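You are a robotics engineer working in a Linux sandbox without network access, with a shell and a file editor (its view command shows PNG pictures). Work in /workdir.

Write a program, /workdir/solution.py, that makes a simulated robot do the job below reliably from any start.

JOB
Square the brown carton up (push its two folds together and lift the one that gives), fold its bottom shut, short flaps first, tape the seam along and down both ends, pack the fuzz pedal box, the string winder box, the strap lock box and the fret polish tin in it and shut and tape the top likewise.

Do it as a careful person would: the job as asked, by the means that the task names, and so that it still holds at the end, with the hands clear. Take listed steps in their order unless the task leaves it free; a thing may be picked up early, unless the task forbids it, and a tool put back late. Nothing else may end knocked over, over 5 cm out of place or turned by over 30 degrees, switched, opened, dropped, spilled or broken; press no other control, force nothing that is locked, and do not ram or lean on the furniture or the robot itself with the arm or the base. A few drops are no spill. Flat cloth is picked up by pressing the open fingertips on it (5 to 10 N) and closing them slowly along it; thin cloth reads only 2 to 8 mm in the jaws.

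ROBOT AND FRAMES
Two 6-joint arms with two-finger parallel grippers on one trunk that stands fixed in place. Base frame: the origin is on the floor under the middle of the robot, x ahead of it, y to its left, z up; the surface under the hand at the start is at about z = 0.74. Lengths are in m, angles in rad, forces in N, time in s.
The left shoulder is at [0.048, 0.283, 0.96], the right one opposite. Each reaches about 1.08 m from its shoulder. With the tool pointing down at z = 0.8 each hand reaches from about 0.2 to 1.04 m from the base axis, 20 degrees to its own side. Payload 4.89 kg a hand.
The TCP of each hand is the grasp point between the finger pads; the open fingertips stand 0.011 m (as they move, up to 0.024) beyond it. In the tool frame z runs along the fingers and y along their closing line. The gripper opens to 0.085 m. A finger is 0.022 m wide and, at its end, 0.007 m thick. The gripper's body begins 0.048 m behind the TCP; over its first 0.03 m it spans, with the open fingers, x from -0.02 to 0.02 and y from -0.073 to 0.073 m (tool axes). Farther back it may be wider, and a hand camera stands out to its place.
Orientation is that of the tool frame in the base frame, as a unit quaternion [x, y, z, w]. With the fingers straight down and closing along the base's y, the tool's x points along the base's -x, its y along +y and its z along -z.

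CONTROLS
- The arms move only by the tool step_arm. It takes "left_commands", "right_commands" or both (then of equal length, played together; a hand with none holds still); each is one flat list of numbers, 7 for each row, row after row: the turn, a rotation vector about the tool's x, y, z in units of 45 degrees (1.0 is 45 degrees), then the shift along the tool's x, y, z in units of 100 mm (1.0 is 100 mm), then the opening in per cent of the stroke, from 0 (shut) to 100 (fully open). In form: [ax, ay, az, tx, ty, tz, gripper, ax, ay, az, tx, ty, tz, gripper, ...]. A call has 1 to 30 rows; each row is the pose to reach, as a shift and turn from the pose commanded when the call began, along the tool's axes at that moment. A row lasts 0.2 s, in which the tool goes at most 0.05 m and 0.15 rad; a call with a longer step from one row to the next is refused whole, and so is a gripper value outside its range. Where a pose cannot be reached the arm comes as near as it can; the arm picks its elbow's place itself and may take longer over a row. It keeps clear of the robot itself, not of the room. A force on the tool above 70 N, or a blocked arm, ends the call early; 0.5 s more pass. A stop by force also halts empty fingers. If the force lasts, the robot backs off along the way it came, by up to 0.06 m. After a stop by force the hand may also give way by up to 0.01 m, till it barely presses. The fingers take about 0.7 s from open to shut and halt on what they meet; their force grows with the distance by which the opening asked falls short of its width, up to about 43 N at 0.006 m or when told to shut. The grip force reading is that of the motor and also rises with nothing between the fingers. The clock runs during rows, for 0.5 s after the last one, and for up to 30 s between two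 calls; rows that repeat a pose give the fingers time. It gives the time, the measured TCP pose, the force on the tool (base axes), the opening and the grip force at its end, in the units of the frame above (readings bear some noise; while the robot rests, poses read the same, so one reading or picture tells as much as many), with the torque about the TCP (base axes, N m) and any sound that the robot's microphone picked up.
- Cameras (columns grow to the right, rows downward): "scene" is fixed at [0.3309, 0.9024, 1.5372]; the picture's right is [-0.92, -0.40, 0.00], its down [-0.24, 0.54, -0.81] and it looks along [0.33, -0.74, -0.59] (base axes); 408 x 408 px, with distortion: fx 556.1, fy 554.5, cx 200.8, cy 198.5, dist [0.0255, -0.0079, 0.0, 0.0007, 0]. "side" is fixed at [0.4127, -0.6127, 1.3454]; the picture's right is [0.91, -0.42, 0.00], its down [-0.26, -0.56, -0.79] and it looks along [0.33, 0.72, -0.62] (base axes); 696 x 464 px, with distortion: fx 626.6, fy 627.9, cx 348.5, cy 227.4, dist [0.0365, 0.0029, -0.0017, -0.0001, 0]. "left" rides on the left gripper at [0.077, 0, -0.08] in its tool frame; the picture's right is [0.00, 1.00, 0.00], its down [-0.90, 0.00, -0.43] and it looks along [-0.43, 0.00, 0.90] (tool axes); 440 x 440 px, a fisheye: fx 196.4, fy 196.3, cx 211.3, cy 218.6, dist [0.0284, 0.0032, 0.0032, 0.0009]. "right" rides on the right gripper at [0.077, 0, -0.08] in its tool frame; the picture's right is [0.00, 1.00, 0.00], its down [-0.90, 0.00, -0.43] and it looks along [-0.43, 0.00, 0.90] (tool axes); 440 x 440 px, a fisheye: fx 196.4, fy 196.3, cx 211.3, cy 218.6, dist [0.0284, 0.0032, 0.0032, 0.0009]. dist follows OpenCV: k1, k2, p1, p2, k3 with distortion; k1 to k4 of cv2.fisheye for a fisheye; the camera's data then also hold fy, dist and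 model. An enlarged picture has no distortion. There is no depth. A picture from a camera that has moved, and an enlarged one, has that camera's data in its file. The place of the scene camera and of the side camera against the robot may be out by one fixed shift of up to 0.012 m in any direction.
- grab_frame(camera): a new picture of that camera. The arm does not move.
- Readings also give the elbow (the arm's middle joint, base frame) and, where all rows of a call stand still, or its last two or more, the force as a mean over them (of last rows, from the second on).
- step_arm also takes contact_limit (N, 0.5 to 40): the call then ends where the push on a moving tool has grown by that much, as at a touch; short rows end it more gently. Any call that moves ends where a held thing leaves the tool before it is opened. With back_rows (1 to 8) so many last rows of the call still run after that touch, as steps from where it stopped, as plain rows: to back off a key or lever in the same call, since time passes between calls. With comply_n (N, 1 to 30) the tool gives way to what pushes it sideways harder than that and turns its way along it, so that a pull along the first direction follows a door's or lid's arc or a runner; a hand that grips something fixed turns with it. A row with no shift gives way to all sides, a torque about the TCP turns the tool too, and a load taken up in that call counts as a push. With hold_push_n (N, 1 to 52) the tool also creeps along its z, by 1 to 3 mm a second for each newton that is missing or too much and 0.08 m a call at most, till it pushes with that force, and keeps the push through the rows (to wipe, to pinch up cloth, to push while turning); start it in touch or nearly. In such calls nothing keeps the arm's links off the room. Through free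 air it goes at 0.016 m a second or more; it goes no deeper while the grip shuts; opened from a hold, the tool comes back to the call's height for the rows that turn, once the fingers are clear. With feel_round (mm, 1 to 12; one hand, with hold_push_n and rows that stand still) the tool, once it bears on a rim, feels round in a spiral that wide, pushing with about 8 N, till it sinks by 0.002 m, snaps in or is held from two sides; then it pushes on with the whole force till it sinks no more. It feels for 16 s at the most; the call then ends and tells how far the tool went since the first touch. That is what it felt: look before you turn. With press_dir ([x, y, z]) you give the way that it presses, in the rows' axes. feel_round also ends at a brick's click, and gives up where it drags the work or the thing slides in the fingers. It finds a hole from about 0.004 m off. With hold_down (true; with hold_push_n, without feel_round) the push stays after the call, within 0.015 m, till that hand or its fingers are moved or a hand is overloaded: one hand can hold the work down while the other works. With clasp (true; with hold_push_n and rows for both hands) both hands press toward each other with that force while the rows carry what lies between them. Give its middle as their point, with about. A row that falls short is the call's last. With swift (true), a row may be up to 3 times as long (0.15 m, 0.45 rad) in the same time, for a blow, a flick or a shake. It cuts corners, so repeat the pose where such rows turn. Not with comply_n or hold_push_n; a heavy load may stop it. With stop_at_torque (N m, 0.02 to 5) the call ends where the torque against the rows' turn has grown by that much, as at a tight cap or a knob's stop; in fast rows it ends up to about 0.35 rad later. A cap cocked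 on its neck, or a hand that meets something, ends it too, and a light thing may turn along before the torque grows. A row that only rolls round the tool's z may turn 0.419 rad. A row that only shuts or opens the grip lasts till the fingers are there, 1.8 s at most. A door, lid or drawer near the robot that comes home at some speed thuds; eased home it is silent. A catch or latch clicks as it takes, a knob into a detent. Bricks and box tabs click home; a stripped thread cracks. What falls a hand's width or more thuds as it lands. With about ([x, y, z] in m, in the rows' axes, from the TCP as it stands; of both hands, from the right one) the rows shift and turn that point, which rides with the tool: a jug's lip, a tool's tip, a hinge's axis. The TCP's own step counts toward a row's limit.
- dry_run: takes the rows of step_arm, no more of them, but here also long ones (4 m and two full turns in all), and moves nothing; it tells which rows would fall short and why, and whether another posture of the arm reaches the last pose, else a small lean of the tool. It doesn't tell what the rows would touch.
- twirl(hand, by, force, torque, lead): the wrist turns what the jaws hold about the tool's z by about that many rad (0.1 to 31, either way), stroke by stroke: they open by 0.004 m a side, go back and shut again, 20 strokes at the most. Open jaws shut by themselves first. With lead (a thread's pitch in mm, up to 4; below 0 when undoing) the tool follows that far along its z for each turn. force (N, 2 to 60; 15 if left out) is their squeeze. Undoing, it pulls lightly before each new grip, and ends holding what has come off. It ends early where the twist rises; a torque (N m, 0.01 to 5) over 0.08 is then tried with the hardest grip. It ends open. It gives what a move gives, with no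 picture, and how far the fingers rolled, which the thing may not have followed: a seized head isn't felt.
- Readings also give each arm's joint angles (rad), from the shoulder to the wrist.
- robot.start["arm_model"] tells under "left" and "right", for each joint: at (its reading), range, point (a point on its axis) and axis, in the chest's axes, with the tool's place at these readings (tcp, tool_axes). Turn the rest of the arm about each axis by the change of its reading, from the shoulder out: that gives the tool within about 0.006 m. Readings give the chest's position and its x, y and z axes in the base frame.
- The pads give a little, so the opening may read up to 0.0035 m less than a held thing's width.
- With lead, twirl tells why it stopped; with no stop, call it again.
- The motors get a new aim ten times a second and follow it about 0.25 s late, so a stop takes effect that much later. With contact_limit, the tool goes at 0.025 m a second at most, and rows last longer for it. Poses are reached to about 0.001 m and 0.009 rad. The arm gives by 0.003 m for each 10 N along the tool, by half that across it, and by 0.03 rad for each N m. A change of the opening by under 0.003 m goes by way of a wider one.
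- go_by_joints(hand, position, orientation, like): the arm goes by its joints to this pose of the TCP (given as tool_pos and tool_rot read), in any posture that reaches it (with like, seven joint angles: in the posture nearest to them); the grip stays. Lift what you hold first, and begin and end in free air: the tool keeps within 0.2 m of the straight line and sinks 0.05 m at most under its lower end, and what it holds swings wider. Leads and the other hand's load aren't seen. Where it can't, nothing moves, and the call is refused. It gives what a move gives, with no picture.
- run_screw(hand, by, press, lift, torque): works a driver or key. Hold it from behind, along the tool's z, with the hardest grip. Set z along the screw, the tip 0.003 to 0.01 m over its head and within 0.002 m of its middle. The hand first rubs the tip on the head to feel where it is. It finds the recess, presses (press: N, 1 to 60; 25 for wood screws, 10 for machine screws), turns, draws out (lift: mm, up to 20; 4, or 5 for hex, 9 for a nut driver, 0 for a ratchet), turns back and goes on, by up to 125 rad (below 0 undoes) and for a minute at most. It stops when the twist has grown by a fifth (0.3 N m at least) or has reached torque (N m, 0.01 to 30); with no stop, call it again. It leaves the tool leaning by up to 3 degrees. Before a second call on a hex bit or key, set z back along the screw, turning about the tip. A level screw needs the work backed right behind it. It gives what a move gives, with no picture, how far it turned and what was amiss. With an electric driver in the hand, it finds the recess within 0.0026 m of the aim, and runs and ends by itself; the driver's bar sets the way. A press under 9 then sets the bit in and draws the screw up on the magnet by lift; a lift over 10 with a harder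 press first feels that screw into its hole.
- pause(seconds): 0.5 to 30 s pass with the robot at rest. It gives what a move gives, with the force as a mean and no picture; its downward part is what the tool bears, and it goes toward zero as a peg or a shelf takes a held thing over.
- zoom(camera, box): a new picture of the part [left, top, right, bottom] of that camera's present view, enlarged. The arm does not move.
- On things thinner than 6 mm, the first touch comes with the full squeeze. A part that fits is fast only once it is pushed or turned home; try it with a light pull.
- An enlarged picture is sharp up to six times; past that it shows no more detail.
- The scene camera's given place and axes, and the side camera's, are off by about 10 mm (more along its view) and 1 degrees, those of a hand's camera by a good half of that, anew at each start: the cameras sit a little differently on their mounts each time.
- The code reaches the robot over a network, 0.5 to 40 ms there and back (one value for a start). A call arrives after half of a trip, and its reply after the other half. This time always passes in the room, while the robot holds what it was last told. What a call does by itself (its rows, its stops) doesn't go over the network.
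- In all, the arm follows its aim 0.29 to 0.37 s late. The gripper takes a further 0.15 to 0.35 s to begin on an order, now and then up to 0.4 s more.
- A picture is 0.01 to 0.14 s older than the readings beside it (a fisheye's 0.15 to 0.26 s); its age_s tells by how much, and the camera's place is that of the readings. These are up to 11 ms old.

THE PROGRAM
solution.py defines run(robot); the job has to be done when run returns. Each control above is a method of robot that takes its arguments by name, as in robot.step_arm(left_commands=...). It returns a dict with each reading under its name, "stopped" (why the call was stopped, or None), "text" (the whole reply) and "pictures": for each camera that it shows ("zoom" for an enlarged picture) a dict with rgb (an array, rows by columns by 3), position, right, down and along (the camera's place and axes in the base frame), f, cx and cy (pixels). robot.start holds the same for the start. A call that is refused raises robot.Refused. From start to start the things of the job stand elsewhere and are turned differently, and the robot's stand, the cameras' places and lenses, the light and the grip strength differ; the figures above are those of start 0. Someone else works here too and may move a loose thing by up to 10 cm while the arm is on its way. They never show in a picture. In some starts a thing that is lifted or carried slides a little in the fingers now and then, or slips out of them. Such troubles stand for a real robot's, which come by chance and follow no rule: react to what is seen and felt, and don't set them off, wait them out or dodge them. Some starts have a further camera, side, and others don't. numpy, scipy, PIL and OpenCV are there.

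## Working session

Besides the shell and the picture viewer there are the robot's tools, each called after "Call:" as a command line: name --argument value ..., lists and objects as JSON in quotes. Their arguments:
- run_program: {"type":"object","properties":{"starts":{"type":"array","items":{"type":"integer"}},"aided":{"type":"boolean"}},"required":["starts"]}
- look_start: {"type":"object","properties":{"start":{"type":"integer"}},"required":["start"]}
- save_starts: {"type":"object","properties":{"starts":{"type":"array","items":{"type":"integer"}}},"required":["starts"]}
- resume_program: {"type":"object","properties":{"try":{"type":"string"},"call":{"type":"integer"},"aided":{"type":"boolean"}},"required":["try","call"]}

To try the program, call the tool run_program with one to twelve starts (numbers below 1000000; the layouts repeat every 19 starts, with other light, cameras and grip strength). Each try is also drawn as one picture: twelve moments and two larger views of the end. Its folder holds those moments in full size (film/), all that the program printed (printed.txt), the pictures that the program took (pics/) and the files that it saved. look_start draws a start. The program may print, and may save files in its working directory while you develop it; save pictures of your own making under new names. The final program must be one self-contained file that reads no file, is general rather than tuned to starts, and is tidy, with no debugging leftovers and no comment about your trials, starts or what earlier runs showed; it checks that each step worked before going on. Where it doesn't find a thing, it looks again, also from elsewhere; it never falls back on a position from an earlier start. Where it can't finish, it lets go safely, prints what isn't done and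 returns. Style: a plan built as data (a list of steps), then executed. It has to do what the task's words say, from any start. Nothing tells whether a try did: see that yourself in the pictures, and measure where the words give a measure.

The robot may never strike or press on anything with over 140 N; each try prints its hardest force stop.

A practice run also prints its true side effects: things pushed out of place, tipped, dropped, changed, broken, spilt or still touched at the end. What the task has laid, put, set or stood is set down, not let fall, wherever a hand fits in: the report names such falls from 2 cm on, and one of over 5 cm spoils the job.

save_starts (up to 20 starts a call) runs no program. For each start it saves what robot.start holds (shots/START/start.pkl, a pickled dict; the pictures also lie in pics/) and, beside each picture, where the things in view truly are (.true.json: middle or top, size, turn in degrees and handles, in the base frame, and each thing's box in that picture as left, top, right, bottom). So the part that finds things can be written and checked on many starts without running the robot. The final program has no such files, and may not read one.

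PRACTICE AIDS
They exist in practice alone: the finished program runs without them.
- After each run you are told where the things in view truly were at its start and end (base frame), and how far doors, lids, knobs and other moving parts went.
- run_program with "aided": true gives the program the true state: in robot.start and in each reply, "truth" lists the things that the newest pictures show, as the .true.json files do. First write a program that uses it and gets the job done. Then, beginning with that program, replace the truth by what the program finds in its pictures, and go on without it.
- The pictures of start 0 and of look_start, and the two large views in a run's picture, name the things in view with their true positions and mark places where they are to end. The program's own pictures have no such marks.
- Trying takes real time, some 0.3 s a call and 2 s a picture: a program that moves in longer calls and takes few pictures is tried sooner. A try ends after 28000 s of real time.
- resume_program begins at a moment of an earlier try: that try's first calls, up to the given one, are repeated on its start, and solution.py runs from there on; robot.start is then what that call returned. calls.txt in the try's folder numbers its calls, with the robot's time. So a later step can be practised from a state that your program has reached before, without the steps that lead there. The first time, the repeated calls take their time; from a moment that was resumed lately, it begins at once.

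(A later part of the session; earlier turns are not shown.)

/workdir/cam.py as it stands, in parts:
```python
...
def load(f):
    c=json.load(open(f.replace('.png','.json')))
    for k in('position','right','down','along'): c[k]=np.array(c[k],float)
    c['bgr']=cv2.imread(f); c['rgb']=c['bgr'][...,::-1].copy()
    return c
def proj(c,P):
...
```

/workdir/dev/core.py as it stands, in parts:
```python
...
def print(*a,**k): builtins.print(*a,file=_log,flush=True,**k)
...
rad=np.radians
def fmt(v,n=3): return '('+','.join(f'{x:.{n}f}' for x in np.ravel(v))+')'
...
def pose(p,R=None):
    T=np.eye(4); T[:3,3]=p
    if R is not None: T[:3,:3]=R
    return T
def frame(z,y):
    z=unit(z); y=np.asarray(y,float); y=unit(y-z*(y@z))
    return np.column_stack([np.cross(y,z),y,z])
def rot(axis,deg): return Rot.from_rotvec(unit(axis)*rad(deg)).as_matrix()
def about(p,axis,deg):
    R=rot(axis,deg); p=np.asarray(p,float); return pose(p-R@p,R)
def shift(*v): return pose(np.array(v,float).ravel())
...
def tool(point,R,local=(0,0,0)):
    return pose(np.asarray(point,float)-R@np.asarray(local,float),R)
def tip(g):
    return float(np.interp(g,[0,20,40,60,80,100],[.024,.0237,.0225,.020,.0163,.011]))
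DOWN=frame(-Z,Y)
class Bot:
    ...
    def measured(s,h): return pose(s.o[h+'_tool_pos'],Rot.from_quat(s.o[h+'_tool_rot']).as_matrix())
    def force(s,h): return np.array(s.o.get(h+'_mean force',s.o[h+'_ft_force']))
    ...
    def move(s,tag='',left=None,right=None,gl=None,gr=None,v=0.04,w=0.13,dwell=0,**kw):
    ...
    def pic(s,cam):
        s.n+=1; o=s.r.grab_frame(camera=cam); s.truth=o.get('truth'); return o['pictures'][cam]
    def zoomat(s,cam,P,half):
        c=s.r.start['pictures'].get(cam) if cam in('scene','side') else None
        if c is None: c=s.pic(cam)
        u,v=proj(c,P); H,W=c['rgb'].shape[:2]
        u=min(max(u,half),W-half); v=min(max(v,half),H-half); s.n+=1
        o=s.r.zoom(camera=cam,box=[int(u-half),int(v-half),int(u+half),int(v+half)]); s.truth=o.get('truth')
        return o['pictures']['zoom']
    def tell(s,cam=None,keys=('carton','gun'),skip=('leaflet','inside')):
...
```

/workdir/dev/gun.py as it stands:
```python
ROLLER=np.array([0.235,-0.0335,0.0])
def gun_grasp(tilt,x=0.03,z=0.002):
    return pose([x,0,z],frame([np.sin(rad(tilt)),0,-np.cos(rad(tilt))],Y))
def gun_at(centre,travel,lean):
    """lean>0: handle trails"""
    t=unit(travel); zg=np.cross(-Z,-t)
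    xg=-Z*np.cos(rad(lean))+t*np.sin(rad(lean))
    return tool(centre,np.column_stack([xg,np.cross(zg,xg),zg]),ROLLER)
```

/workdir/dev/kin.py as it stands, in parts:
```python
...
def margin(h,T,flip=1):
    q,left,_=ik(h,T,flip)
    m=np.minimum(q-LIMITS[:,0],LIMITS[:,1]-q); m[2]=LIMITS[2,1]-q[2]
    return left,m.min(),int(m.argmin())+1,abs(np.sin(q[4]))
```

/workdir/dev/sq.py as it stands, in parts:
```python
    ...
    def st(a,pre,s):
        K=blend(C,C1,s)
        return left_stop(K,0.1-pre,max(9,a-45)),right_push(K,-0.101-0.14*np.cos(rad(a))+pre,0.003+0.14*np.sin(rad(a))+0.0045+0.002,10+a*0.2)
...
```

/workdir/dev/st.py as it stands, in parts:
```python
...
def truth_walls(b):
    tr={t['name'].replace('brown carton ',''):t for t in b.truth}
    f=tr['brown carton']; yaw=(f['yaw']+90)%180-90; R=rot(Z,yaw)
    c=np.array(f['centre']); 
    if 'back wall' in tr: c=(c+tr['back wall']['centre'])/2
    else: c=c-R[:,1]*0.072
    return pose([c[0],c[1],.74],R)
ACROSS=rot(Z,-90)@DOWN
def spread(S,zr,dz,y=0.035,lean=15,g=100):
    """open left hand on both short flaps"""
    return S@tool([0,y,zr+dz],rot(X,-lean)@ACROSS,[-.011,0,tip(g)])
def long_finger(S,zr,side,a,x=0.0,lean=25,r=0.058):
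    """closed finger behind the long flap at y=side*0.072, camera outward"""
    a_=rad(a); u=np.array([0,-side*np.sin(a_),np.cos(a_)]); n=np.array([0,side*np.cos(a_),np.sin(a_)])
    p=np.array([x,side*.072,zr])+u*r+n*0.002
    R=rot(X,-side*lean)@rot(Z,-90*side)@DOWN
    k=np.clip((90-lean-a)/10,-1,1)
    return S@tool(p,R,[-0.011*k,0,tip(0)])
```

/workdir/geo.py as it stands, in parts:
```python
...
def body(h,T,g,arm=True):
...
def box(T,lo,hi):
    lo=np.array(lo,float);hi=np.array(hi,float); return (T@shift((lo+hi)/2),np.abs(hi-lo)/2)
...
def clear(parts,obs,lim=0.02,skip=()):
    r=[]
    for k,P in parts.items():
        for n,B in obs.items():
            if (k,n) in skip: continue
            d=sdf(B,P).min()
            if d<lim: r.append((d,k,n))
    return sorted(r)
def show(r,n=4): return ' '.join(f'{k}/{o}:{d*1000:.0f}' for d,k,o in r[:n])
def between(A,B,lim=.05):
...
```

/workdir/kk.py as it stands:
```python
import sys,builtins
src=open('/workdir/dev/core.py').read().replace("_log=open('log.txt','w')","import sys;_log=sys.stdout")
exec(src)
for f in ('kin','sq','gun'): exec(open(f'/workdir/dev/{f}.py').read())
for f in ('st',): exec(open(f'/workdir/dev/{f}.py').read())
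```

```bash
cd /workdir; ./lg 4 4 380
```

```text
runs/021_start0 109 248.4 s grab_frame
[2] apart  r:(737,-227,1067) e2.3/0.3 F(0.2,-0.1,-0.6) M(0.00,-0.03,0.00) g0
[3] over  l:(725,-56,1026) e2.5/0.3 F(-1.6,0.1,0.2) M(-0.01,-0.01,0.06) g85 r:(738,-217,986) e3.3/0.4 F(0.2,-0.4,-0.1) M(0.03,-0.01,-0.03) g0
[4] hold  l:(723,-55,940) e27.7/1.3 F(-0.9,1.9,50.7) M(1.05,0.46,-0.01) g87
   TRUTH C@[0.723, -0.018, 0.86],y-175.0,t89 babo=-0 baW=90 frbo=10 frto=12 lebo=73 leto=-0 leW=90 ribo=71 rito=0 riW=90
[6] fold  r:(745,-169,982) e3.2/0.3 F(-2.5,-7.1,4.0) M(-0.04,0.04,0.07) g0
   TRUTH C@[0.723, -0.015, 0.859],y-175.0,t89 babo=9 baW=90 frbo=10 frto=14 lebo=73 leto=-0 leW=90 ribo=71 rito=0 riW=90
[7] fold  r:(747,-162,975) e25.9/0.4 F(-1.0,-0.1,-0.5) M(0.02,-0.04,0.01) g0
    >> stopped in row 4 (left hand): the held thing left the tool; the commanded pose is now the measured one
   TRUTH C@[0.716, -0.003, 0.861],y-169.0,t88 babo=1 bato=-1 baW=93 frbo=-0 frto=7 lebo=100 leW=87 ribo=97 rito=0 riW=87
[8] fold  r:(759,-118,943) e3.9/0.4 F(2.3,-6.2,5.2) M(0.01,-0.01,-0.02) g0
   TRUTH C@[0.695, 0.031, 0.86],y-158.0,t89 babo=6 bato=-2 baW=92 frbo=4 frto=12 lebo=98 leW=88 ribo=98 rito=0 riW=88
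[9] press  r:(759,-118,940) e4.3/0.4 F(2.5,-6.1,4.9) M(-0.03,0.00,0.00) g0
   TRUTH C@[0.695, 0.032, 0.86],y-158.0,t89 babo=5 bato=-2 baW=92 frbo=5 frto=12 lebo=98 leW=88 ribo=98 rito=0 riW=88
[10] off  l:(723,-59,1012) e4.6/1.0 F(-0.1,0.5,-0.2) M(0.02,0.01,-0.01) g85
   TRUTH C@[0.692, 0.036, 0.861],y-157.0,t90 babo=1 bato=-2 baW=92 frbo=1 lebo=65 leto=-0 leW=88 ribo=56 rito=0 riW=88
[12] round  l:(663,4,988) e1.8/0.6 F(-1.1,0.1,1.1) M(0.03,0.00,0.01) g0
[13] fold  l:(666,-57,972) e2.0/0.7 F(0.3,-0.2,0.1) M(0.01,-0.02,0.00) g0
   TRUTH C@[0.692, 0.037, 0.861],y-157.0,t90 babo=1 bato=-2 baW=92 frbo=1 lebo=65 leto=-0 leW=88 ribo=56 rito=0 riW=88
[14] fold  l:(670,-96,942) e2.4/0.9 F(0.8,0.4,4.5) M(0.23,0.07,-0.01) g0
   TRUTH C@[0.692, 0.036, 0.861],y-157.0,t90 babo=1 bato=-1 baW=93 frbo=1 lebo=65 leto=-0 leW=87 ribo=81 rito=0 riW=87
[15] seam  l:(671,-110,942) e1.9/0.8 F(-0.3,0.4,2.1) M(-0.03,0.00,0.05) g0 r:(779,-136,937) e1.3/0.3 F(-0.1,-0.1,-0.1) M(-0.02,0.00,0.00) g0
   TRUTH C@[0.708, 0.031, 0.862],y-162.0,t90 babo=-2 bato=0 baW=93 frbo=1 lebo=65 leto=-0 leW=87 ribo=75 rito=0 riW=87
[16] seam  l:(671,-110,935) e2.3/0.7 F(0.2,-0.1,3.8) M(-0.07,-0.06,0.03) g0
   TRUTH C@[0.708, 0.03, 0.862],y-162.0,t90 babo=-2 bato=0 baW=93 frbo=1 lebo=65 leto=-0 leW=87 ribo=88 rito=0 riW=87
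[17] off  r:(721,-360,1001) e1.7/0.2 F(-0.3,0.3,0.3) M(0.00,0.01,-0.03) g51
   TRUTH C@[0.709, 0.03, 0.862],y-162.0,t90 babo=-2 bato=0 baW=92 frbo=1 frto=1 lebo=65 leW=88 ribo=88 rito=0 riW=88
[19] to gun  r:(696,-402,820) e3.3/0.2 F(-0.2,0.4,-0.1) M(-0.01,-0.02,-0.03) g51
[20] in  r:(746,-396,771) e1.3/0.2 F(0.6,-1.1,-0.3) M(-0.01,0.06,-0.01) g51
[21] grip  r:(746,-396,771) e1.7/0.1 F(-0.2,-0.2,0.7) M(0.15,-0.26,-0.07) g22
[22] lift  r:(726,-396,972) e1.5/0.2 F(-0.3,0.1,-4.2) M(-0.11,0.36,-0.01) g22
   TRUTH C@[0.709, 0.03, 0.861],y-162.0,t90 babo=-2 bato=0 baW=92 frbo=1 lebo=65 leW=88 ribo=89 rito=0 riW=88 
```

View /workdir/v/a.png

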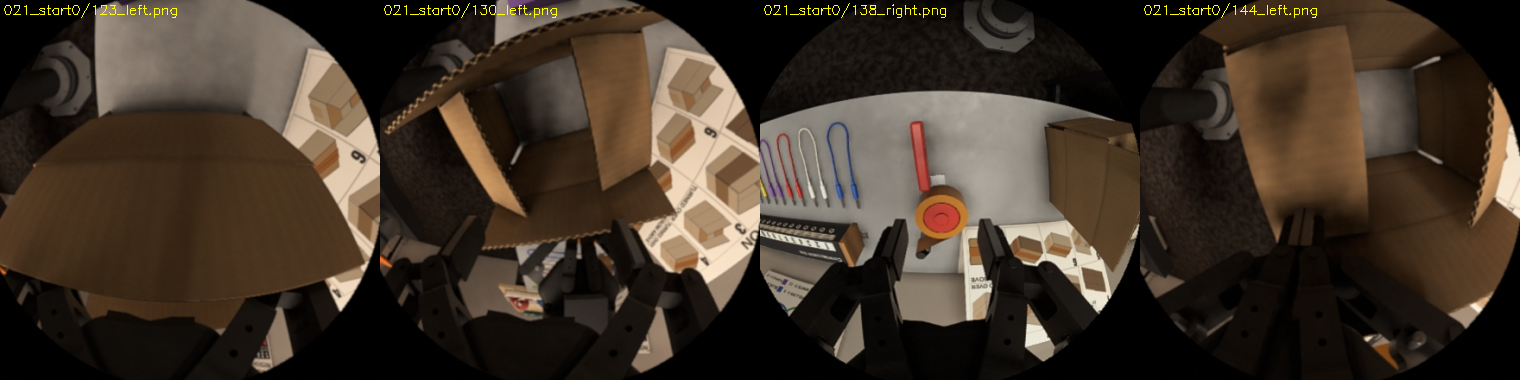

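```bash
cd /workdir; cat >> geo.py <<'EOF'
def stand(S,zr,near=0,far=0,left=0,right=0,low=None):
    """standing carton, zr = height of the long flaps' hinges"""
    out={}
    for n,d,w,L,a,dz in(('near',-X,.102,.072,near,-.004),('far',X,.102,.072,far,-.004),('lft',Y,.072,.102,left,0),('rgt',-Y,.072,.102,right,0)):
        F=S@pose(d*w+Z*(zr+dz),np.column_stack([d,np.cross(Z,d),Z]))
        out[n+'W']=box(F,[-.002,-L,-(zr+dz)],[.002,L,0])
        out[n]=box(F@about([0,0,0],Y,-a),[-.002,-L+.004,0],[.002,L-.004,.072])
    return out
EOF
python3 - <<'EOF'
s=open('/workdir/dev/st.py').read()
i=s.index('def spread'); j=s.index('def long_finger')
s=s[:i]+'''def spread(S,zr,dz,y=-0.035,g=100):
    """open right hand on both short flaps"""
    return S@tool([0,y,zr+dz],rot(Z,90)@DOWN,[0,0,tip(g)])
'''+s[j:]
open('/workdir/dev/st.py','w').write(s)
EOF
python3 -c "
from geo import *
S=pose([.728,-.104,.74],rot(Z,5))
R=spread(S,.168,-.003); print(fmt(margin('right',R),2),fmt(R[:3,0]),show(clear(body('right',R,100),stand(S,.172,93,93))))
for a in(0,30,60,90):
  L=long_finger(S,.172,1,a); print(a,fmt(margin('left',L),2),show(between(body('right',R,100),body('left',L,0),.08),3),'|',show(clear(body('left',L,0),stand(S,.172,93,93,a))))
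L=long_finger(S,.172,1,90,-.03)
for a in(0,30,60,90):
  R=long_finger(S,.172,-1,a,.04); print(a,fmt(margin('right',R),2),show(between(body('right',R,0),body('left',L,0),.08),3))
"
cat > dev/e7.py <<'EOF'
def run(robot):
    b=Bot(robot,dict(left=100,right=0))
    b.pic('right'); S=truth_walls(b)
    LF=lambda a,x=0: long_finger(S,.172,1,a,x)
    b.move('over',right=spread(S,.168,.11),left=shift(0,.03,.08)@LF(0),gl=0,gr=100)
    b.move('hold',right=spread(S,.168,-.004),left=shift(0,.02,0)@LF(0),v=.015,dwell=2);b.tell('left')
    if abs(b.force('right')[2])>12: return
    for a0,a1 in((0,15),(15,30),(30,60),(60,90)):
        b.move('fold',left=[LF(a,-.03*a/90) for a in np.linspace(a0,a1,6)],v=.01,dwell=2);b.tell()
    b.move('press',left=shift(0,0,-.004)@b.T['left'],dwell=2);b.tell()
    b.move('off',right=spread(S,.168,.10));b.tell('right')
    RF=lambda a: long_finger(S,.172,-1,a,.04)
    b.move('round',right=[shift(0,-.03,.08)@RF(0),shift(0,-.02,0)@RF(0)],gr=0)
    for a0,a1 in((0,45),(45,90)):
        b.move('fold',right=[RF(a) for a in np.linspace(a0,a1,8)],v=.01,dwell=2);b.tell()
    b.move('press',right=shift(0,0,-.003)@b.T['right'],dwell=2);b.tell()
    b.move('seam',left=[shift(0,0,.004)@LF(90,-.03),S@tool([-.06,0.0,.178],ACROSS,[0,0,tip(0)])],v=.01,dwell=2);b.tell()
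    b.move('seam',left=shift(0,0,-.009)@b.T['left'],dwell=2);b.tell()
    b.move('off',right=[shift(0,-.02,.05)@b.T['right'],pose([.72,-.36,1.0],DOWN)],gr=60);b.tell('right')
    G=pose([0.717,-0.398,0.769],rot(Z,5)); H=gun_grasp(45)
    b.move('to gun',right=G@H@shift(0,0,-.07)); b.move('in',right=G@H,v=.02); b.move('grip',gr=0,dwell=5)
    b.move('lift',right=shift(-.02,0,.2)@G@H,dwell=3); b.tell('left')
EOF
./mk dev/sq.py dev/st.py dev/gun.py dev/e7.py
```

```text
(0.17,1.32,2.00,1.00) (0.087,-0.996,0.000) pad/far:-2 pad/near:-2 body/rgt:7 link/rgt:15
0 (0.16,1.34,2.00,0.92) body/pad:75 | pad/lft:0 link/lft:13
30 (0.14,1.30,2.00,0.92) body/pad:50 body/link:51 body/body:58 | pad/lft:0 link/lft:20
60 (0.14,1.24,2.00,0.92) body/link:26 body/body:33 body/pad:33 | pad/lft:-0
90 (0.13,1.19,2.00,0.93) body/body:10 body/link:12 link/link:25 | pad/lft:0
0 (0.14,1.34,2.00,0.91) 
30 (0.15,1.33,2.00,0.91) pad/link:68 link/body:71 link/link:74
60 (0.15,1.31,2.00,0.91) link/link:49 pad/link:52 body/body:52
90 (0.15,1.28,2.00,0.91) body/body:24 link/link:30 body/link:40
```

Call:
resume_program --try "020_start0" --call 86 --aided true

```text
start 0: the program ran to its end; ended at 250 s after 24 calls; force stops 0; side effects: carton gun is still touched; picture: runs/022_start0/film.png
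truly, at the start (base frame, m): brown carton middle [0.763, -0.03, 0.742], turned -90.0 degrees; fuzz pedal box middle [0.68, 0.146, 0.761], turned -159.0 degrees; brown carton inside top [0.718, -0.03, 0.813], turned -90.0 degrees; string winder box middle [0.904, 0.191, 0.755], turned -164.0 degrees; strap lock box middle [0.656, 0.241, 0.753], turned -92.0 degrees; fret polish tin middle [0.8, 0.198, 0.755], turned -60.0 degrees; bridge saddle middle [0.54, 0.355, 0.749], turned -90.0 degrees; brown carton back bottom flap middle [0.677, -0.17, 0.751], turned to 0.0 degrees (shut 90.0, open 0.0); bass knob middle [0.596, 0.355, 0.749], turned -90.0 degrees; brown carton right bottom flap middle [0.681, -0.2, 0.744], turned to -0.0 degrees (shut 90.0, open 0.0); brown carton back wall middle [0.763, -0.17, 0.751], turned to 178.0 degrees (shut 90.0, open 0.0); brown carton right wall middle [0.763, -0.2, 0.744], turned to 2.0 degrees (shut 90.0, open 0.0); bridge saddle middle [0.54, 0.41, 0.749], turned -90.0 degrees; bridge thumb nut middle [0.596, 0.41, 0.75], turned -90.0 degrees; bass knob middle [0.652, 0.41, 0.749], turned -90.0 degrees; red tape gun middle [0.809, -0.373, 0.769], turned 5.0 degrees
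truly, at the end (base frame, m): brown carton middle [0.737, -0.215, 0.914], turned 151.0 degrees; fuzz pedal box middle [0.678, 0.165, 0.761], turned -160.0 degrees; brown carton inside top [0.716, -0.268, 0.852], turned 151.0 degrees; string winder box middle [0.904, 0.191, 0.755], turned -164.0 degrees; strap lock box middle [0.656, 0.241, 0.753], turned -92.0 degrees; fret polish tin middle [0.8, 0.198, 0.755], turned -60.0 degrees; red tape gun middle [0.79, -0.373, 0.968], turned 5.0 degrees; brown carton right top flap middle [0.688, -0.109, 0.817], turned to 1.1 degrees (shut 90.0, open 0.0); brown carton front bottom flap middle [0.694, -0.288, 0.93], turned to -0.3 degrees (shut 90.0, open 0.0); brown carton front top flap middle [0.78, -0.141, 0.9], turned to -0.6 degrees (shut 90.0, open 0.0); brown carton right wall middle [0.646, -0.179, 0.832], turned to 86.9 degrees (shut 90.0, open 0.0); brown carton left bottom flap middle [0.764, -0.315, 0.865], turned to 63.9 degrees (shut 90.0, open 0.0); brown carton right bottom flap middle [0.638, -0.251, 0.846], turned to 54.7 degrees (shut 90.0, open 0.0); brown carton back bottom flap middle [0.69, -0.315, 0.789], turned to 0.4 degrees (shut 90.0, open 0.0); brown carton back top flap middle [0.776, -0.168, 0.759], turned to 1.2 degrees (shut 90.0, open 0.0); brown carton back wall middle [0.733, -0.242, 0.773], turned to 93.1 degrees (shut 90.0, open 0.0)
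truly, parts that move: brown carton back bottom flap turns from 90 (shut) to 0 (open) degrees: 0 at the start, -1.8 to 0.7 on the way, 0.4 at the end; brown carton right bottom flap turns from 90 (shut) to 0 (open) degrees: -0 at the start, -0 to 96.1 on the way, 54.7 at the end; brown carton back wall turns from 90 (shut) to 0 (open) degrees: 178 at the start, 89.1 to 178 on the way, 93.1 at the end; brown carton right wall turns from 90 (shut) to 0 (open) degrees: 2 at the start, 2 to 90.9 on the way, 86.9 at the end; brown carton front bottom flap turns from 90 (shut) to 0 (open) degrees: -0.5 at the start, -0.5 to 11.9 on the way, -0.3 at the end; brown carton left bottom flap turns from 90 (shut) to 0 (open) degrees: 64.6 at the start, 63.9 to 98.3 on the way, 63.9 at the end; brown carton left wall turns from 90 (shut) to 0 (open) degrees: 87.5 at the start, 86.9 to 90.9 on the way, 86.9 at the end; brown carton right top flap turns from 90 (shut) to 0 (open) degrees: 0 at the start, 0 to 1.1 on the way, 1.1 at the end
```

```bash
cd /workdir; ./lg 4 4 380
```

```text
runs/022_start0 110 250.0 s grab_frame
[2] over  l:(718,20,1069) e2.1/0.2 F(0.2,-0.2,-0.4) M(0.01,0.01,-0.01) g0 r:(732,-138,1026) e4.0/0.5 F(0.3,0.7,0.7) M(-0.03,-0.01,-0.01) g84
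[3] hold  l:(719,9,988) e1.2/0.1 F(0.3,0.0,0.1) M(0.02,0.01,0.01) g0 r:(731,-138,914) e1.2/0.5 F(1.3,0.6,3.6) M(0.00,0.01,0.00) g85
   TRUTH C@[0.724, -0.032, 0.861],y-175.0,t90 babo=-0 bato=0 baW=92 frbo=-0 lebo=97 leto=-0 leW=88 ribo=96 rito=0 riW=88
[5] fold  l:(716,-25,987) e1.9/0.1 F(0.3,3.5,1.9) M(-0.01,-0.01,0.02) g0
   TRUTH C@[0.721, -0.038, 0.862],y-175.0,t90 babo=-0 bato=4 baW=91 frbo=8 frto=1 lebo=97 leto=-0 leW=89 ribo=96 riW=89
[6] fold  l:(711,-40,983) e2.6/0.1 F(-0.3,4.2,3.8) M(0.02,0.02,0.00) g0
   TRUTH C@[0.716, -0.049, 0.861],y-174.0,t90 babo=-0 bato=11 baW=89 frbo=12 frto=1 lebo=97 leto=-0 leW=91 ribo=95 riW=91
[7] fold  l:(704,-66,964) e2.7/0.1 F(-0.2,4.1,2.6) M(0.02,-0.03,0.04) g0
   TRUTH C@[0.711, -0.081, 0.861],y-166.0,t90 babo=-0 bato=7 baW=92 frbo=8 frto=-0 lebo=98 leto=-0 leW=88 ribo=96 riW=88
[8] fold  l:(694,-90,941) e3.2/0.1 F(-0.3,3.4,2.0) M(-0.01,-0.04,0.00) g0
   TRUTH C@[0.71, -0.107, 0.861],y-160.0,t90 babo=-0 bato=5 baW=93 frbo=3 frto=-2 lebo=98 leto=-0 leW=87 ribo=95 riW=87
[9] press  l:(694,-90,937) e2.9/0.1 F(-1.4,3.7,2.8) M(0.03,0.03,0.02) g0
   TRUTH C@[0.71, -0.107, 0.861],y-160.0,t90 babo=-0 bato=5 baW=93 frbo=3 frto=-2 lebo=98 leto=-0 leW=87 ribo=95 riW=87
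[10] off  r:(730,-139,1019) e0.2/0.3 F(-0.1,0.0,0.5) M(0.01,-0.01,0.01) g85
   TRUTH C@[0.713, -0.108, 0.861],y-160.0,t90 babo=-0 baW=93 frbo=1 frto=-1 lebo=68 leto=-0 leW=87 ribo=56 rito=0 riW=87
[12] round  r:(778,-211,985) e4.8/0.3 F(-0.8,1.1,-0.1) M(0.00,0.03,0.00) g0
[13] fold  r:(774,-152,969) e3.7/0.3 F(0.1,0.1,-0.3) M(0.01,0.00,-0.05) g0
   TRUTH C@[0.713, -0.108, 0.861],y-160.0,t90 babo=-0 baW=93 frbo=1 frto=-1 lebo=68 leto=-0 leW=87 ribo=56 rito=0 riW=87
[14] fold  r:(769,-114,940) e1.5/0.1 F(0.5,-1.3,2.5) M(-0.14,-0.06,0.00) g0
   TRUTH C@[0.713, -0.108, 0.861],y-160.0,t90 babo=-0 baW=93 frbo=0 frto=-1 lebo=86 leto=-0 leW=87 ribo=56 rito=0 riW=87
[15] press  r:(771,-114,937) e2.8/0.5 F(-1.3,0.6,4.8) M(-0.32,-0.05,-0.01) g0
   TRUTH C@[0.714, -0.108, 0.861],y-160.0,t90 babo=-1 baW=93 frbo=0 frto=-1 lebo=89 leto=-0 leW=87 ribo=56 rito=0 riW=87
[16] seam  l:(667,-108,943) e1.7/0.4 F(0.2,2.0,0.5) M(-0.08,-0.04,0.02) g0
   TRUTH C@[0.713, -0.112, 0.861],y-159.0,t90 babo=-1 baW=93 frbo=4 frto=-1 lebo=90 leto=-0 leW=87 ribo=56 rito=0 riW=87
[17] seam  l:(667,-108,934) e2.0/0.4 F(-0.5,1.8,1.5) M(-0.07,-0.05,0.08) g0
   TRUTH C@[0.713, -0.112, 0.861],y-159.0,t90 babo=-1 baW=93 frbo=5 frto=-1 lebo=90 leto=-0 leW=87 ribo=56 rito=0 riW=87
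[18] off  r:(724,-358,999) e4.9/0.2 F(-0.1,-0.6,0.0) M(0.04,-0.04,0.05) g51
   TRUTH C@[0.725, -0.178, 0.873],y-168.0,t95 babo=-2 bato=2 baW=93 frbo=1 frto=-1 lebo=65 leW=87 ribo=55 rito=0 riW=87
[20] to gun  r:(700,-396,819) e4.9/0.4 F(-0.8,-0.6,1.2) M(-0.02,0.03,0.02) g51
[21] in  r:(749,-394,769) e3.4/0.3 F(0.4,-1.4,1.5) M(-0.06,0.03,0.02) g51
[22] grip  r:(749,-394,770) e3.0/0.2 F(0.9,-0.4,2.8) M(-0.02,0.16,-0.07) g22
[23] lift  r:(729,-396,969) e3.2/0.7 F(-0.3,-0.0,-4.4) M(-0.12,0.37,-0.01) g22
   TRUTH C@[0.737, -0.215, 0.914],y151.0,t168 babo=0 bato=1 frbo=-0 frto=-1 lebo=64 leW=87 ribo=55 rito=1 riW=87 
```

View /workdir/v/a.png

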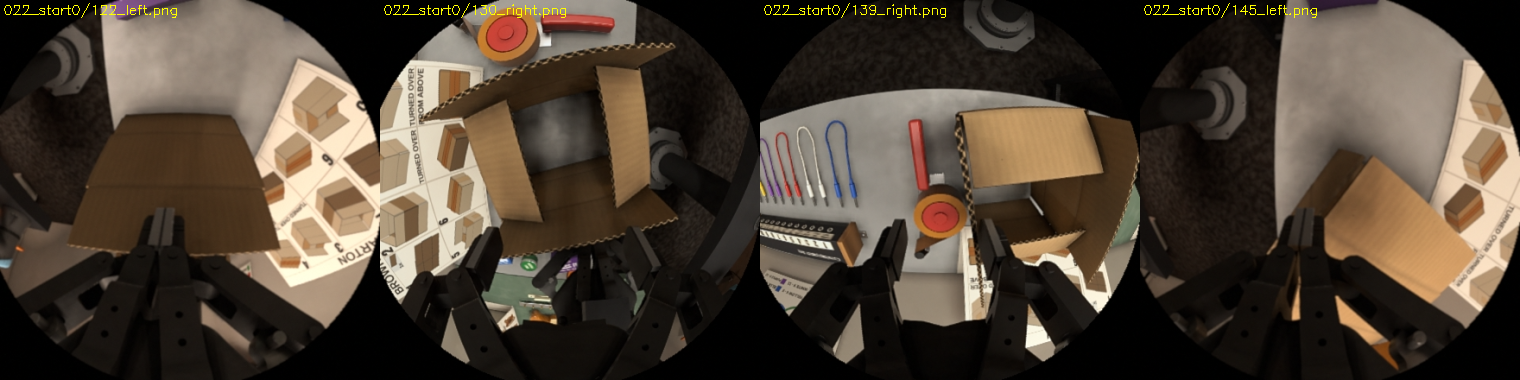

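```bash
cd /workdir; cat >> dev/st.py <<'EOF'
def ride(S,zr,side,a,x=0.0,lean=20):
    """closed fingertip on the edge of the long flap at y=side*0.072"""
    a_=rad(a); u=np.array([0,-side*np.sin(a_),np.cos(a_)]); n=np.array([0,side*np.cos(a_),np.sin(a_)])
    R=rot(X,-side*lean)@rot(Z,-90*side)@DOWN
    h=np.array([x,side*.072,zr])+n*0.002*np.sin(a_)
    if a<=90-lean: return S@tool(h+u*.072,R,[0,0,tip(0)])
    return S@tool(h+u*np.interp(a,[90-lean,90],[.061,.054]),R,[0.011,0,tip(0)])
EOF
cat > dev/e7.py <<'EOF'
def run(robot):
    b=Bot(robot,dict(left=100,right=0))
    b.pic('right'); S=truth_walls(b)
    LF=lambda a: ride(S,.172,1,a,-.02)
    b.move('over',right=spread(S,.168,.11,-.04),left=shift(0,.0,.08)@LF(0),gl=0,gr=100)
    b.move('hold',right=spread(S,.168,-.002,-.04),left=shift(0,0,.01)@LF(0),v=.015,dwell=2);b.tell('left')
    if abs(b.force('right')[2])>12: return
    b.move('touch',left=shift(0,0,-.006)@LF(0),v=.002,contact_limit=3); off=b.T['left'][:3,3]-LF(0)[:3,3]; print(fmt(off,4))
    P=lambda a: shift(off*np.clip((70-a)/30,0,1))@LF(a)@shift(0,0,.0035*np.clip((60-a)/20,0,1))
    for a0,a1 in((0,8),(8,18),(18,30),(30,45),(45,65),(65,90)):
        b.move(f'fold{a1}',left=[P(a) for a in np.linspace(a0,a1,5)],v=.01,dwell=2);b.tell()
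    b.move('press',left=shift(0,0,-.004)@b.T['left'],dwell=2);b.tell()
    if [t['now'] for t in b.o['truth'] if 'front bottom' in t['name']][0]<80: return
    b.move('off',right=spread(S,.168,.10,-.04));b.tell('right'); S=truth_walls(b)
    RF=lambda a: long_finger(S,.172,-1,a,.04,r=.06)
    b.move('round',right=[shift(0,-.03,.08)@RF(0),shift(0,-.02,0)@RF(0)],gr=0)
    for a0,a1 in((0,20),(20,45),(45,90)):
        b.move('fold',right=[RF(a) for a in np.linspace(a0,a1,8)],v=.01,dwell=2);b.tell()
    b.move('press',right=shift(0,0,-.003)@b.T['right'],dwell=2);b.tell('left')
EOF
./mk dev/sq.py dev/st.py dev/gun.py dev/e7.py
```

```text
(no output)
```

Call:
resume_program --try "020_start0" --call 86 --aided true

```text
start 0: the program ran to its end; ended at 242 s after 20 calls; force stops 1, the hardest at 93 N; side effects: gear carton back bottom is still touched; picture: runs/023_start0/film.png
truly, at the start (base frame, m): brown carton middle [0.763, -0.03, 0.742], turned -90.0 degrees; fuzz pedal box middle [0.68, 0.146, 0.761], turned -159.0 degrees; brown carton inside top [0.718, -0.03, 0.813], turned -90.0 degrees; string winder box middle [0.904, 0.191, 0.755], turned -164.0 degrees; strap lock box middle [0.656, 0.241, 0.753], turned -92.0 degrees; fret polish tin middle [0.8, 0.198, 0.755], turned -60.0 degrees; bridge saddle middle [0.54, 0.355, 0.749], turned -90.0 degrees; brown carton back bottom flap middle [0.677, -0.17, 0.751], turned to 0.0 degrees (shut 90.0, open 0.0); bass knob middle [0.596, 0.355, 0.749], turned -90.0 degrees; brown carton right bottom flap middle [0.681, -0.2, 0.744], turned to -0.0 degrees (shut 90.0, open 0.0); brown carton back wall middle [0.763, -0.17, 0.751], turned to 178.0 degrees (shut 90.0, open 0.0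); brown carton right wall middle [0.763, -0.2, 0.744], turned to 2.0 degrees (shut 90.0, open 0.0); bridge saddle middle [0.54, 0.41, 0.749], turned -90.0 degrees; bridge thumb nut middle [0.596, 0.41, 0.75], turned -90.0 degrees; bass knob middle [0.652, 0.41, 0.749], turned -90.0 degrees; red tape gun middle [0.809, -0.373, 0.769], turned 5.0 degrees
truly, at the end (base frame, m): brown carton middle [0.673, 0.006, 0.861], turned -151.0 degrees; fuzz pedal box middle [0.678, 0.165, 0.761], turned -160.0 degrees; string winder box middle [0.904, 0.191, 0.755], turned -164.0 degrees; strap lock box middle [0.656, 0.241, 0.753], turned -92.0 degrees; fret polish tin middle [0.8, 0.198, 0.755], turned -60.0 degrees; brown carton back bottom flap middle [0.736, -0.121, 0.948], turned to 1.3 degrees (shut 90.0, open 0.0); brown carton back wall middle [0.737, -0.122, 0.861], turned to 92.6 degrees (shut 90.0, open 0.0); brown carton front bottom flap middle [0.684, -0.015, 0.939], turned to 42.2 degrees (shut 90.0, open 0.0); brown carton right bottom flap middle [0.647, -0.091, 0.912], turned to 83.2 degrees (shut 90.0, open 0.0); brown carton left bottom flap middle [0.762, -0.024, 0.909], turned to 88.4 degrees (shut 90.0, open 0.0); brown carton left wall middle [0.794, -0.009, 0.861], turned to 87.4 degrees (shut 90.0, open 0.0); brown carton right wall middle [0.616, -0.107, 0.861], turned to 87.4 degrees (shut 90.0, open 0.0); brown carton back top flap middle [0.737, -0.122, 0.775], turned to -0.4 degrees (shut 90.0, open 0.0); brown carton left top flap middle [0.794, -0.009, 0.779], turned to -0.0 degrees (shut 90.0, open 0.0); brown carton right top flap middle [0.616, -0.107, 0.779], turned to 0.0 degrees (shut 90.0, open 0.0); brown carton front top flap middle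 [0.673, 0.006, 0.775], turned to 1.7 degrees (shut 90.0, open 0.0)
truly, parts that move: brown carton back bottom flap turns from 90 (shut) to 0 (open) degrees: 0 at the start, -1.5 to 6.6 on the way, 1.3 at the end; brown carton right bottom flap turns from 90 (shut) to 0 (open) degrees: -0 at the start, -0 to 95.7 on the way, 83.2 at the end; brown carton back wall turns from 90 (shut) to 0 (open) degrees: 178 at the start, 92.3 to 178 on the way, 92.6 at the end; brown carton right wall turns from 90 (shut) to 0 (open) degrees: 2 at the start, 2 to 87.7 on the way, 87.4 at the end; brown carton front bottom flap turns from 90 (shut) to 0 (open) degrees: -0.5 at the start, -0.5 to 86.4 on the way, 42.2 at the end; brown carton left bottom flap turns from 90 (shut) to 0 (open) degrees: 64.6 at the start, 64.6 to 97.1 on the way, 88.4 at the end; brown carton left wall turns from 90 (shut) to 0 (open) degrees: 87.5 at the start, 87.2 to 87.7 on the way, 87.4 at the end; brown carton right top flap turns from 90 (shut) to 0 (open) degrees: 0 at the start, 0 to 0 on the way, 0 at the end
```

```bash
cd /workdir; ./lg 2 2 380
```

```text
runs/023_start0 106 242.4 s grab_frame
[2] over  l:(700,-26,1089) e2.8/0.3 F(0.3,-0.2,-0.3) M(0.01,0.01,-0.01) g0 r:(733,-143,1026) e3.9/0.4 F(0.3,0.7,0.7) M(-0.03,-0.01,-0.01) g84
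[3] hold  l:(701,-27,1017) e1.2/0.2 F(0.3,0.0,0.1) M(0.02,0.01,0.01) g0 r:(731,-143,916) e1.1/0.3 F(0.6,0.7,3.4) M(0.01,0.01,0.02) g85
   TRUTH C@[0.724, -0.032, 0.861],y-175.0,t90 babo=-0 bato=0 baW=93 frbo=-0 lebo=95 leto=-0 leW=87 ribo=94 rito=0 riW=87
[5] touch  l:(701,-26,1006) e5.7/0.2 F(0.4,-0.4,0.8) M(0.02,0.01,0.02) g0
    >> stopped in row 8 (left hand): the force on the tool changed by as much as was asked; the commanded pose now lies on the row's line, as far along as the tool got
(0.0007,-0.0003,-0.0004)
[6] fold8  l:(701,-37,1006) e3.5/0.6 F(0.8,1.8,4.4) M(0.02,-0.05,0.02) g0
   TRUTH C@[0.723, -0.033, 0.861],y-175.0,t90 babo=-0 bato=1 baW=92 frbo=8 lebo=94 leto=-0 leW=88 ribo=93 rito=0 riW=88
[7] fold18  l:(702,-47,1004) e4.6/0.6 F(-1.2,3.0,7.8) M(0.01,0.04,0.01) g0
   TRUTH C@[0.723, -0.034, 0.861],y-175.0,t90 babo=-0 bato=2 baW=92 frbo=15 lebo=94 leto=-0 leW=88 ribo=93 rito=0 riW=88
[8] fold30  l:(702,-60,999) e5.6/0.7 F(1.1,0.8,9.7) M(-0.03,-0.04,0.03) g0
   TRUTH C@[0.723, -0.034, 0.861],y-175.0,t90 babo=-0 bato=2 baW=92 frbo=27 lebo=94 leto=-0 leW=88 ribo=93 rito=0 riW=88
[9] fold45  l:(704,-77,988) e4.0/0.7 F(-0.6,-0.7,7.9) M(-0.04,0.03,-0.01) g0
   TRUTH C@[0.723, -0.034, 0.861],y-175.0,t90 babo=-0 bato=2 baW=92 frbo=44 lebo=94 leto=-0 leW=88 ribo=93 rito=0 riW=88
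[10] fold65  l:(705,-89,970) e3.4/0.7 F(0.5,1.9,5.6) M(-0.12,0.00,0.04) g0
   TRUTH C@[0.723, -0.034, 0.861],y-175.0,t90 babo=-0 bato=2 baW=92 frbo=62 lebo=94 leto=-0 leW=88 ribo=93 rito=0 riW=88
[11] fold90  l:(705,-90,945) e5.0/1.2 F(-2.4,0.9,9.7) M(-0.25,-0.10,0.01) g0
   TRUTH C@[0.724, -0.033, 0.861],y-175.0,t90 babo=-0 bato=1 baW=93 frbo=84 lebo=96 leto=-0 leW=87 ribo=94 rito=0 riW=87
[12] press  l:(705,-89,943) e6.9/1.4 F(-2.4,0.6,13.9) M(-0.31,-0.22,-0.01) g0
   TRUTH C@[0.724, -0.033, 0.861],y-175.0,t90 babo=-0 bato=1 baW=93 frbo=86 lebo=97 leto=-0 leW=87 ribo=96 rito=0 riW=87
[13] off  r:(728,-150,953) e66.5/5.7 F(0.0,-2.8,0.2) M(0.27,0.02,0.07) g85
    >> stopped in row 3 (left hand): the force on the tool passed its limit at 93 N (the readings are from after the stop) (hand on the other arm); the commanded pose is now the measured one
   TRUTH C@[0.728, -0.05, 0.861],y-174.0,t90 babo=-0 bato=2 baW=93 frbo=51 frto=1 lebo=89 leto=-0 ribo=85 rito=0 riW=87
[15] round  r:(782,-230,986) e3.6/1.8 F(0.2,0.4,-0.4) M(-0.02,0.00,-0.05) g0
[16] fold  r:(779,-190,983) e3.1/1.7 F(1.4,-2.7,1.8) M(-0.03,-0.04,-0.02) g0
   TRUTH C@[0.71, -0.043, 0.861],y-166.0,t90 babo=7 bato=-0 baW=92 frbo=54 frto=2 lebo=89 leto=-0 ribo=85 rito=0 riW=88
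[17] fold  r:(777,-167,971) e2.9/1.8 F(0.2,0.1,0.3) M(-0.01,-0.03,-0.01) g0
   TRUTH C@[0.692, -0.023, 0.861],y-158.0,t90 babo=1 bato=-0 baW=93 frbo=43 frto=2 lebo=88 leto=-0 ribo=83 rito=0 riW=87
[18] fold  r:(772,-129,940) e1.9/1.8 F(-0.1,-0.1,0.0) M(-0.01,0.00,0.03) g0
   TRUTH C@[0.673, 0.006, 0.861],y-151.0,t90 babo=1 bato=-0 baW=93 frbo=42 frto=2 lebo=88 leto=-0 ribo=83 rito=0 riW=87
[19] press  r:(771,-129,937) e2.3/1.8 F(0.4,-0.2,0.1) M(0.00,0.01,0.01) g0
   TRUTH C@[0.673, 0.006, 0.861],y-151.0,t90 babo=1 bato=-0 baW=93 frbo=42 lebo=88 leto=-0 leW=87 ribo=83 rito=0 riW=87
```

```bash
cd /workdir; cat > dev/e8.py <<'EOF'
def run(robot):
    b=Bot(robot)
    Rl=frame([0,-1,0],[1,0,0])@rot(Y,25.4)
    b.move('pose',left=pose([.55,.28,1.2],Rl),right=pose([.55,-.3,1.05],DOWN),dwell=3)
    for g,yaw in((100,0),(100,90),(0,90)):
        b.move('turn',right=pose([.55,-.3,1.05],rot(Z,yaw)@DOWN),gr=g,dwell=5)
        b.zoomat('left',[.55,-.3,1.17],55); print(b.measured('right').tolist())
EOF
./mk dev/e8.py; python3 -c "
from geo import *
Rl=frame([0,-1,0],[1,0,0])@rot(Y,25.4); print(Rl,margin('left',pose([.55,.28,1.2],Rl)))"
```

```text
[[ 0.      1.      0.    ]
 [ 0.4289  0.     -0.9033]
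 [-0.9033  0.     -0.4289]] (np.float64(0.24201512754524557), np.float64(0.6611162804254516), 6, np.float64(0.5721268471992055))
```

Call:
run_program --starts '[0]' --aided true

```text
start 0: the program ran to its end; ended at 14 s after 10 calls; force stops 0; side effects: none; picture: runs/024_start0/film.png
truly, at the start (base frame, m): brown carton middle [0.763, -0.03, 0.742], turned -90.0 degrees; fuzz pedal box middle [0.68, 0.146, 0.761], turned -159.0 degrees; brown carton inside top [0.718, -0.03, 0.813], turned -90.0 degrees; string winder box middle [0.904, 0.191, 0.755], turned -164.0 degrees; strap lock box middle [0.656, 0.241, 0.753], turned -92.0 degrees; fret polish tin middle [0.8, 0.198, 0.755], turned -60.0 degrees; bridge saddle middle [0.54, 0.355, 0.749], turned -90.0 degrees; brown carton back bottom flap middle [0.677, -0.17, 0.751], turned to 0.0 degrees (shut 90.0, open 0.0); bass knob middle [0.596, 0.355, 0.749], turned -90.0 degrees; brown carton right bottom flap middle [0.681, -0.2, 0.744], turned to -0.0 degrees (shut 90.0, open 0.0); brown carton back wall middle [0.763, -0.17, 0.751], turned to 178.0 degrees (shut 90.0, open 0.0); brown carton right wall middle [0.763, -0.2, 0.744], turned to 2.0 degrees (shut 90.0, open 0.0); bridge saddle middle [0.54, 0.41, 0.749], turned -90.0 degrees; bridge thumb nut middle [0.596, 0.41, 0.75], turned -90.0 degrees; bass knob middle [0.652, 0.41, 0.749], turned -90.0 degrees; red tape gun middle [0.809, -0.373, 0.769], turned 5.0 degrees
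truly, at the end (base frame, m): brown carton middle [0.763, -0.03, 0.742], turned -90.0 degrees; fuzz pedal box middle [0.68, 0.146, 0.761], turned -159.0 degrees; brown carton inside top [0.718, -0.03, 0.813], turned -90.0 degrees; string winder box middle [0.904, 0.191, 0.755], turned -164.0 degrees; strap lock box middle [0.656, 0.241, 0.753], turned -92.0 degrees; fret polish tin middle [0.8, 0.198, 0.755], turned -60.0 degrees; brown carton right bottom flap middle [0.681, -0.2, 0.744], turned to -0.0 degrees (shut 90.0, open 0.0); brown carton back bottom flap middle [0.677, -0.17, 0.751], turned to 0.0 degrees (shut 90.0, open 0.0); brown carton right wall middle [0.763, -0.2, 0.744], turned to 2.0 degrees (shut 90.0, open 0.0); brown carton back wall middle [0.763, -0.17, 0.751], turned to 178.0 degrees (shut 90.0, open 0.0); red tape gun middle [0.809, -0.373, 0.769], turned 5.0 degrees; brown carton front bottom flap middle [0.677, -0.03, 0.742], turned to 0.0 degrees (shut 90.0, open 0.0); brown carton right top flap middle [0.845, -0.2, 0.744], turned to -0.0 degrees (shut 90.0, open 0.0); brown carton back top flap middle [0.849, -0.17, 0.751], turned to 0.0 degrees (shut 90.0, open 0.0); brown carton left bottom flap middle [0.681, 0.0, 0.748], turned to 0.0 degrees (shut 90.0, open 0.0); blue patch lead middle [0.707, -0.585, 0.743]
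truly, parts that move: brown carton back bottom flap turns from 90 (shut) to 0 (open) degrees: 0 at the start, 0 to 0 on the way, 0 at the end; brown carton right bottom flap turns from 90 (shut) to 0 (open) degrees: -0 at the start, -0 to -0 on the way, -0 at the end; brown carton back wall turns from 90 (shut) to 0 (open) degrees: 178 at the start, 178 to 178 on the way, 178 at the end; brown carton right wall turns from 90 (shut) to 0 (open) degrees: 2 at the start, 2 to 2 on the way, 2 at the end; brown carton front bottom flap turns from 90 (shut) to 0 (open) degrees: 0 at the start, 0 to 0 on the way, 0 at the end; brown carton right top flap turns from 90 (shut) to 0 (open) degrees: -0 at the start, -0 to -0 on the way, -0 at the end; brown carton back top flap turns from 90 (shut) to 0 (open) degrees: 0 at the start, 0 to 0 on the way, 0 at the end; brown carton left bottom flap turns from 90 (shut) to 0 (open) degrees: 0 at the start, 0 to 0 on the way, 0 at the end
```

```bash
cd /workdir; W=100 ./lg; cat > ov.py <<'EOF'
from geo import *
import cam,glob,sys
d=sorted(glob.glob('runs/*'))[-1]
Ts=[np.array(eval(l)) for l in open(d+'/log.txt') if l.startswith('[[')]
fs=sorted(glob.glob(d+'/pics/*zoom*.png')); ims=[]
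for f,T,g in zip(fs,Ts,(100,100,0)):
    c=cam.load(f); im=cv2.resize(np.clip((c['bgr']/255.)**.5*255,0,255).astype(np.uint8),None,fx=1.3,fy=1.3,interpolation=cv2.INTER_CUBIC)
    m=np.zeros(im.shape[:2],np.uint8)
    for k,P in body('right',T,g).items():
        for u,v in cam.proj(c,P): cv2.circle(m,(int(u*1.3),int(v*1.3)),4 if k in('pad','link','cam') else 6,255,-1)
    m=cv2.erode(cv2.morphologyEx(m,cv2.MORPH_CLOSE,np.ones((15,15),np.uint8)),np.ones((7,7),np.uint8))
    cv2.drawContours(im,cv2.findContours(m,cv2.RETR_LIST,cv2.CHAIN_APPROX_NONE)[0],-1,(0,255,0),1); ims.append(im)
cv2.imwrite('v/a.png',np.hstack(ims))
EOF
python3 ov.py
```

```text
runs/024_start0 10 13.8 s zoom
[1] pose  l:(549,280,1199) e1.4/0.3 F(-0.5,-0.5,0.4) M(-0.02,-0.01,-0.02) g85 r:(551,-300,1051) e1.5
[2] turn  r:(551,-300,1051) e1.5/0.0 F(-0.1,0.0,0.0) M(-0.01,0.01,0.01) g85
[[-1.0, 0.0, 0.0, 0.5512], [0.0, 1.0, 0.0, -0.2998], [0.0, 0.0, -1.0, 1.0509], [0.0, 0.0, 0.0, 1.0]]
[5] turn  r:(551,-300,1051) e1.4/0.2 F(-0.2,-0.1,0.1) M(0.03,0.01,0.02) g85
[[-0.002829846123990988, -0.999994998504553, -0.0014124223142719676, 0.5509], [-0.999994998504553, 0
[8] turn  r:(551,-300,1051) e1.5/0.2 F(0.1,0.0,0.1) M(0.03,-0.01,0.01) g0
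[[-0.002829846123990988, -0.999994998504553, -0.0014124223142719676, 0.5509], [-0.999994998504553, 0
```

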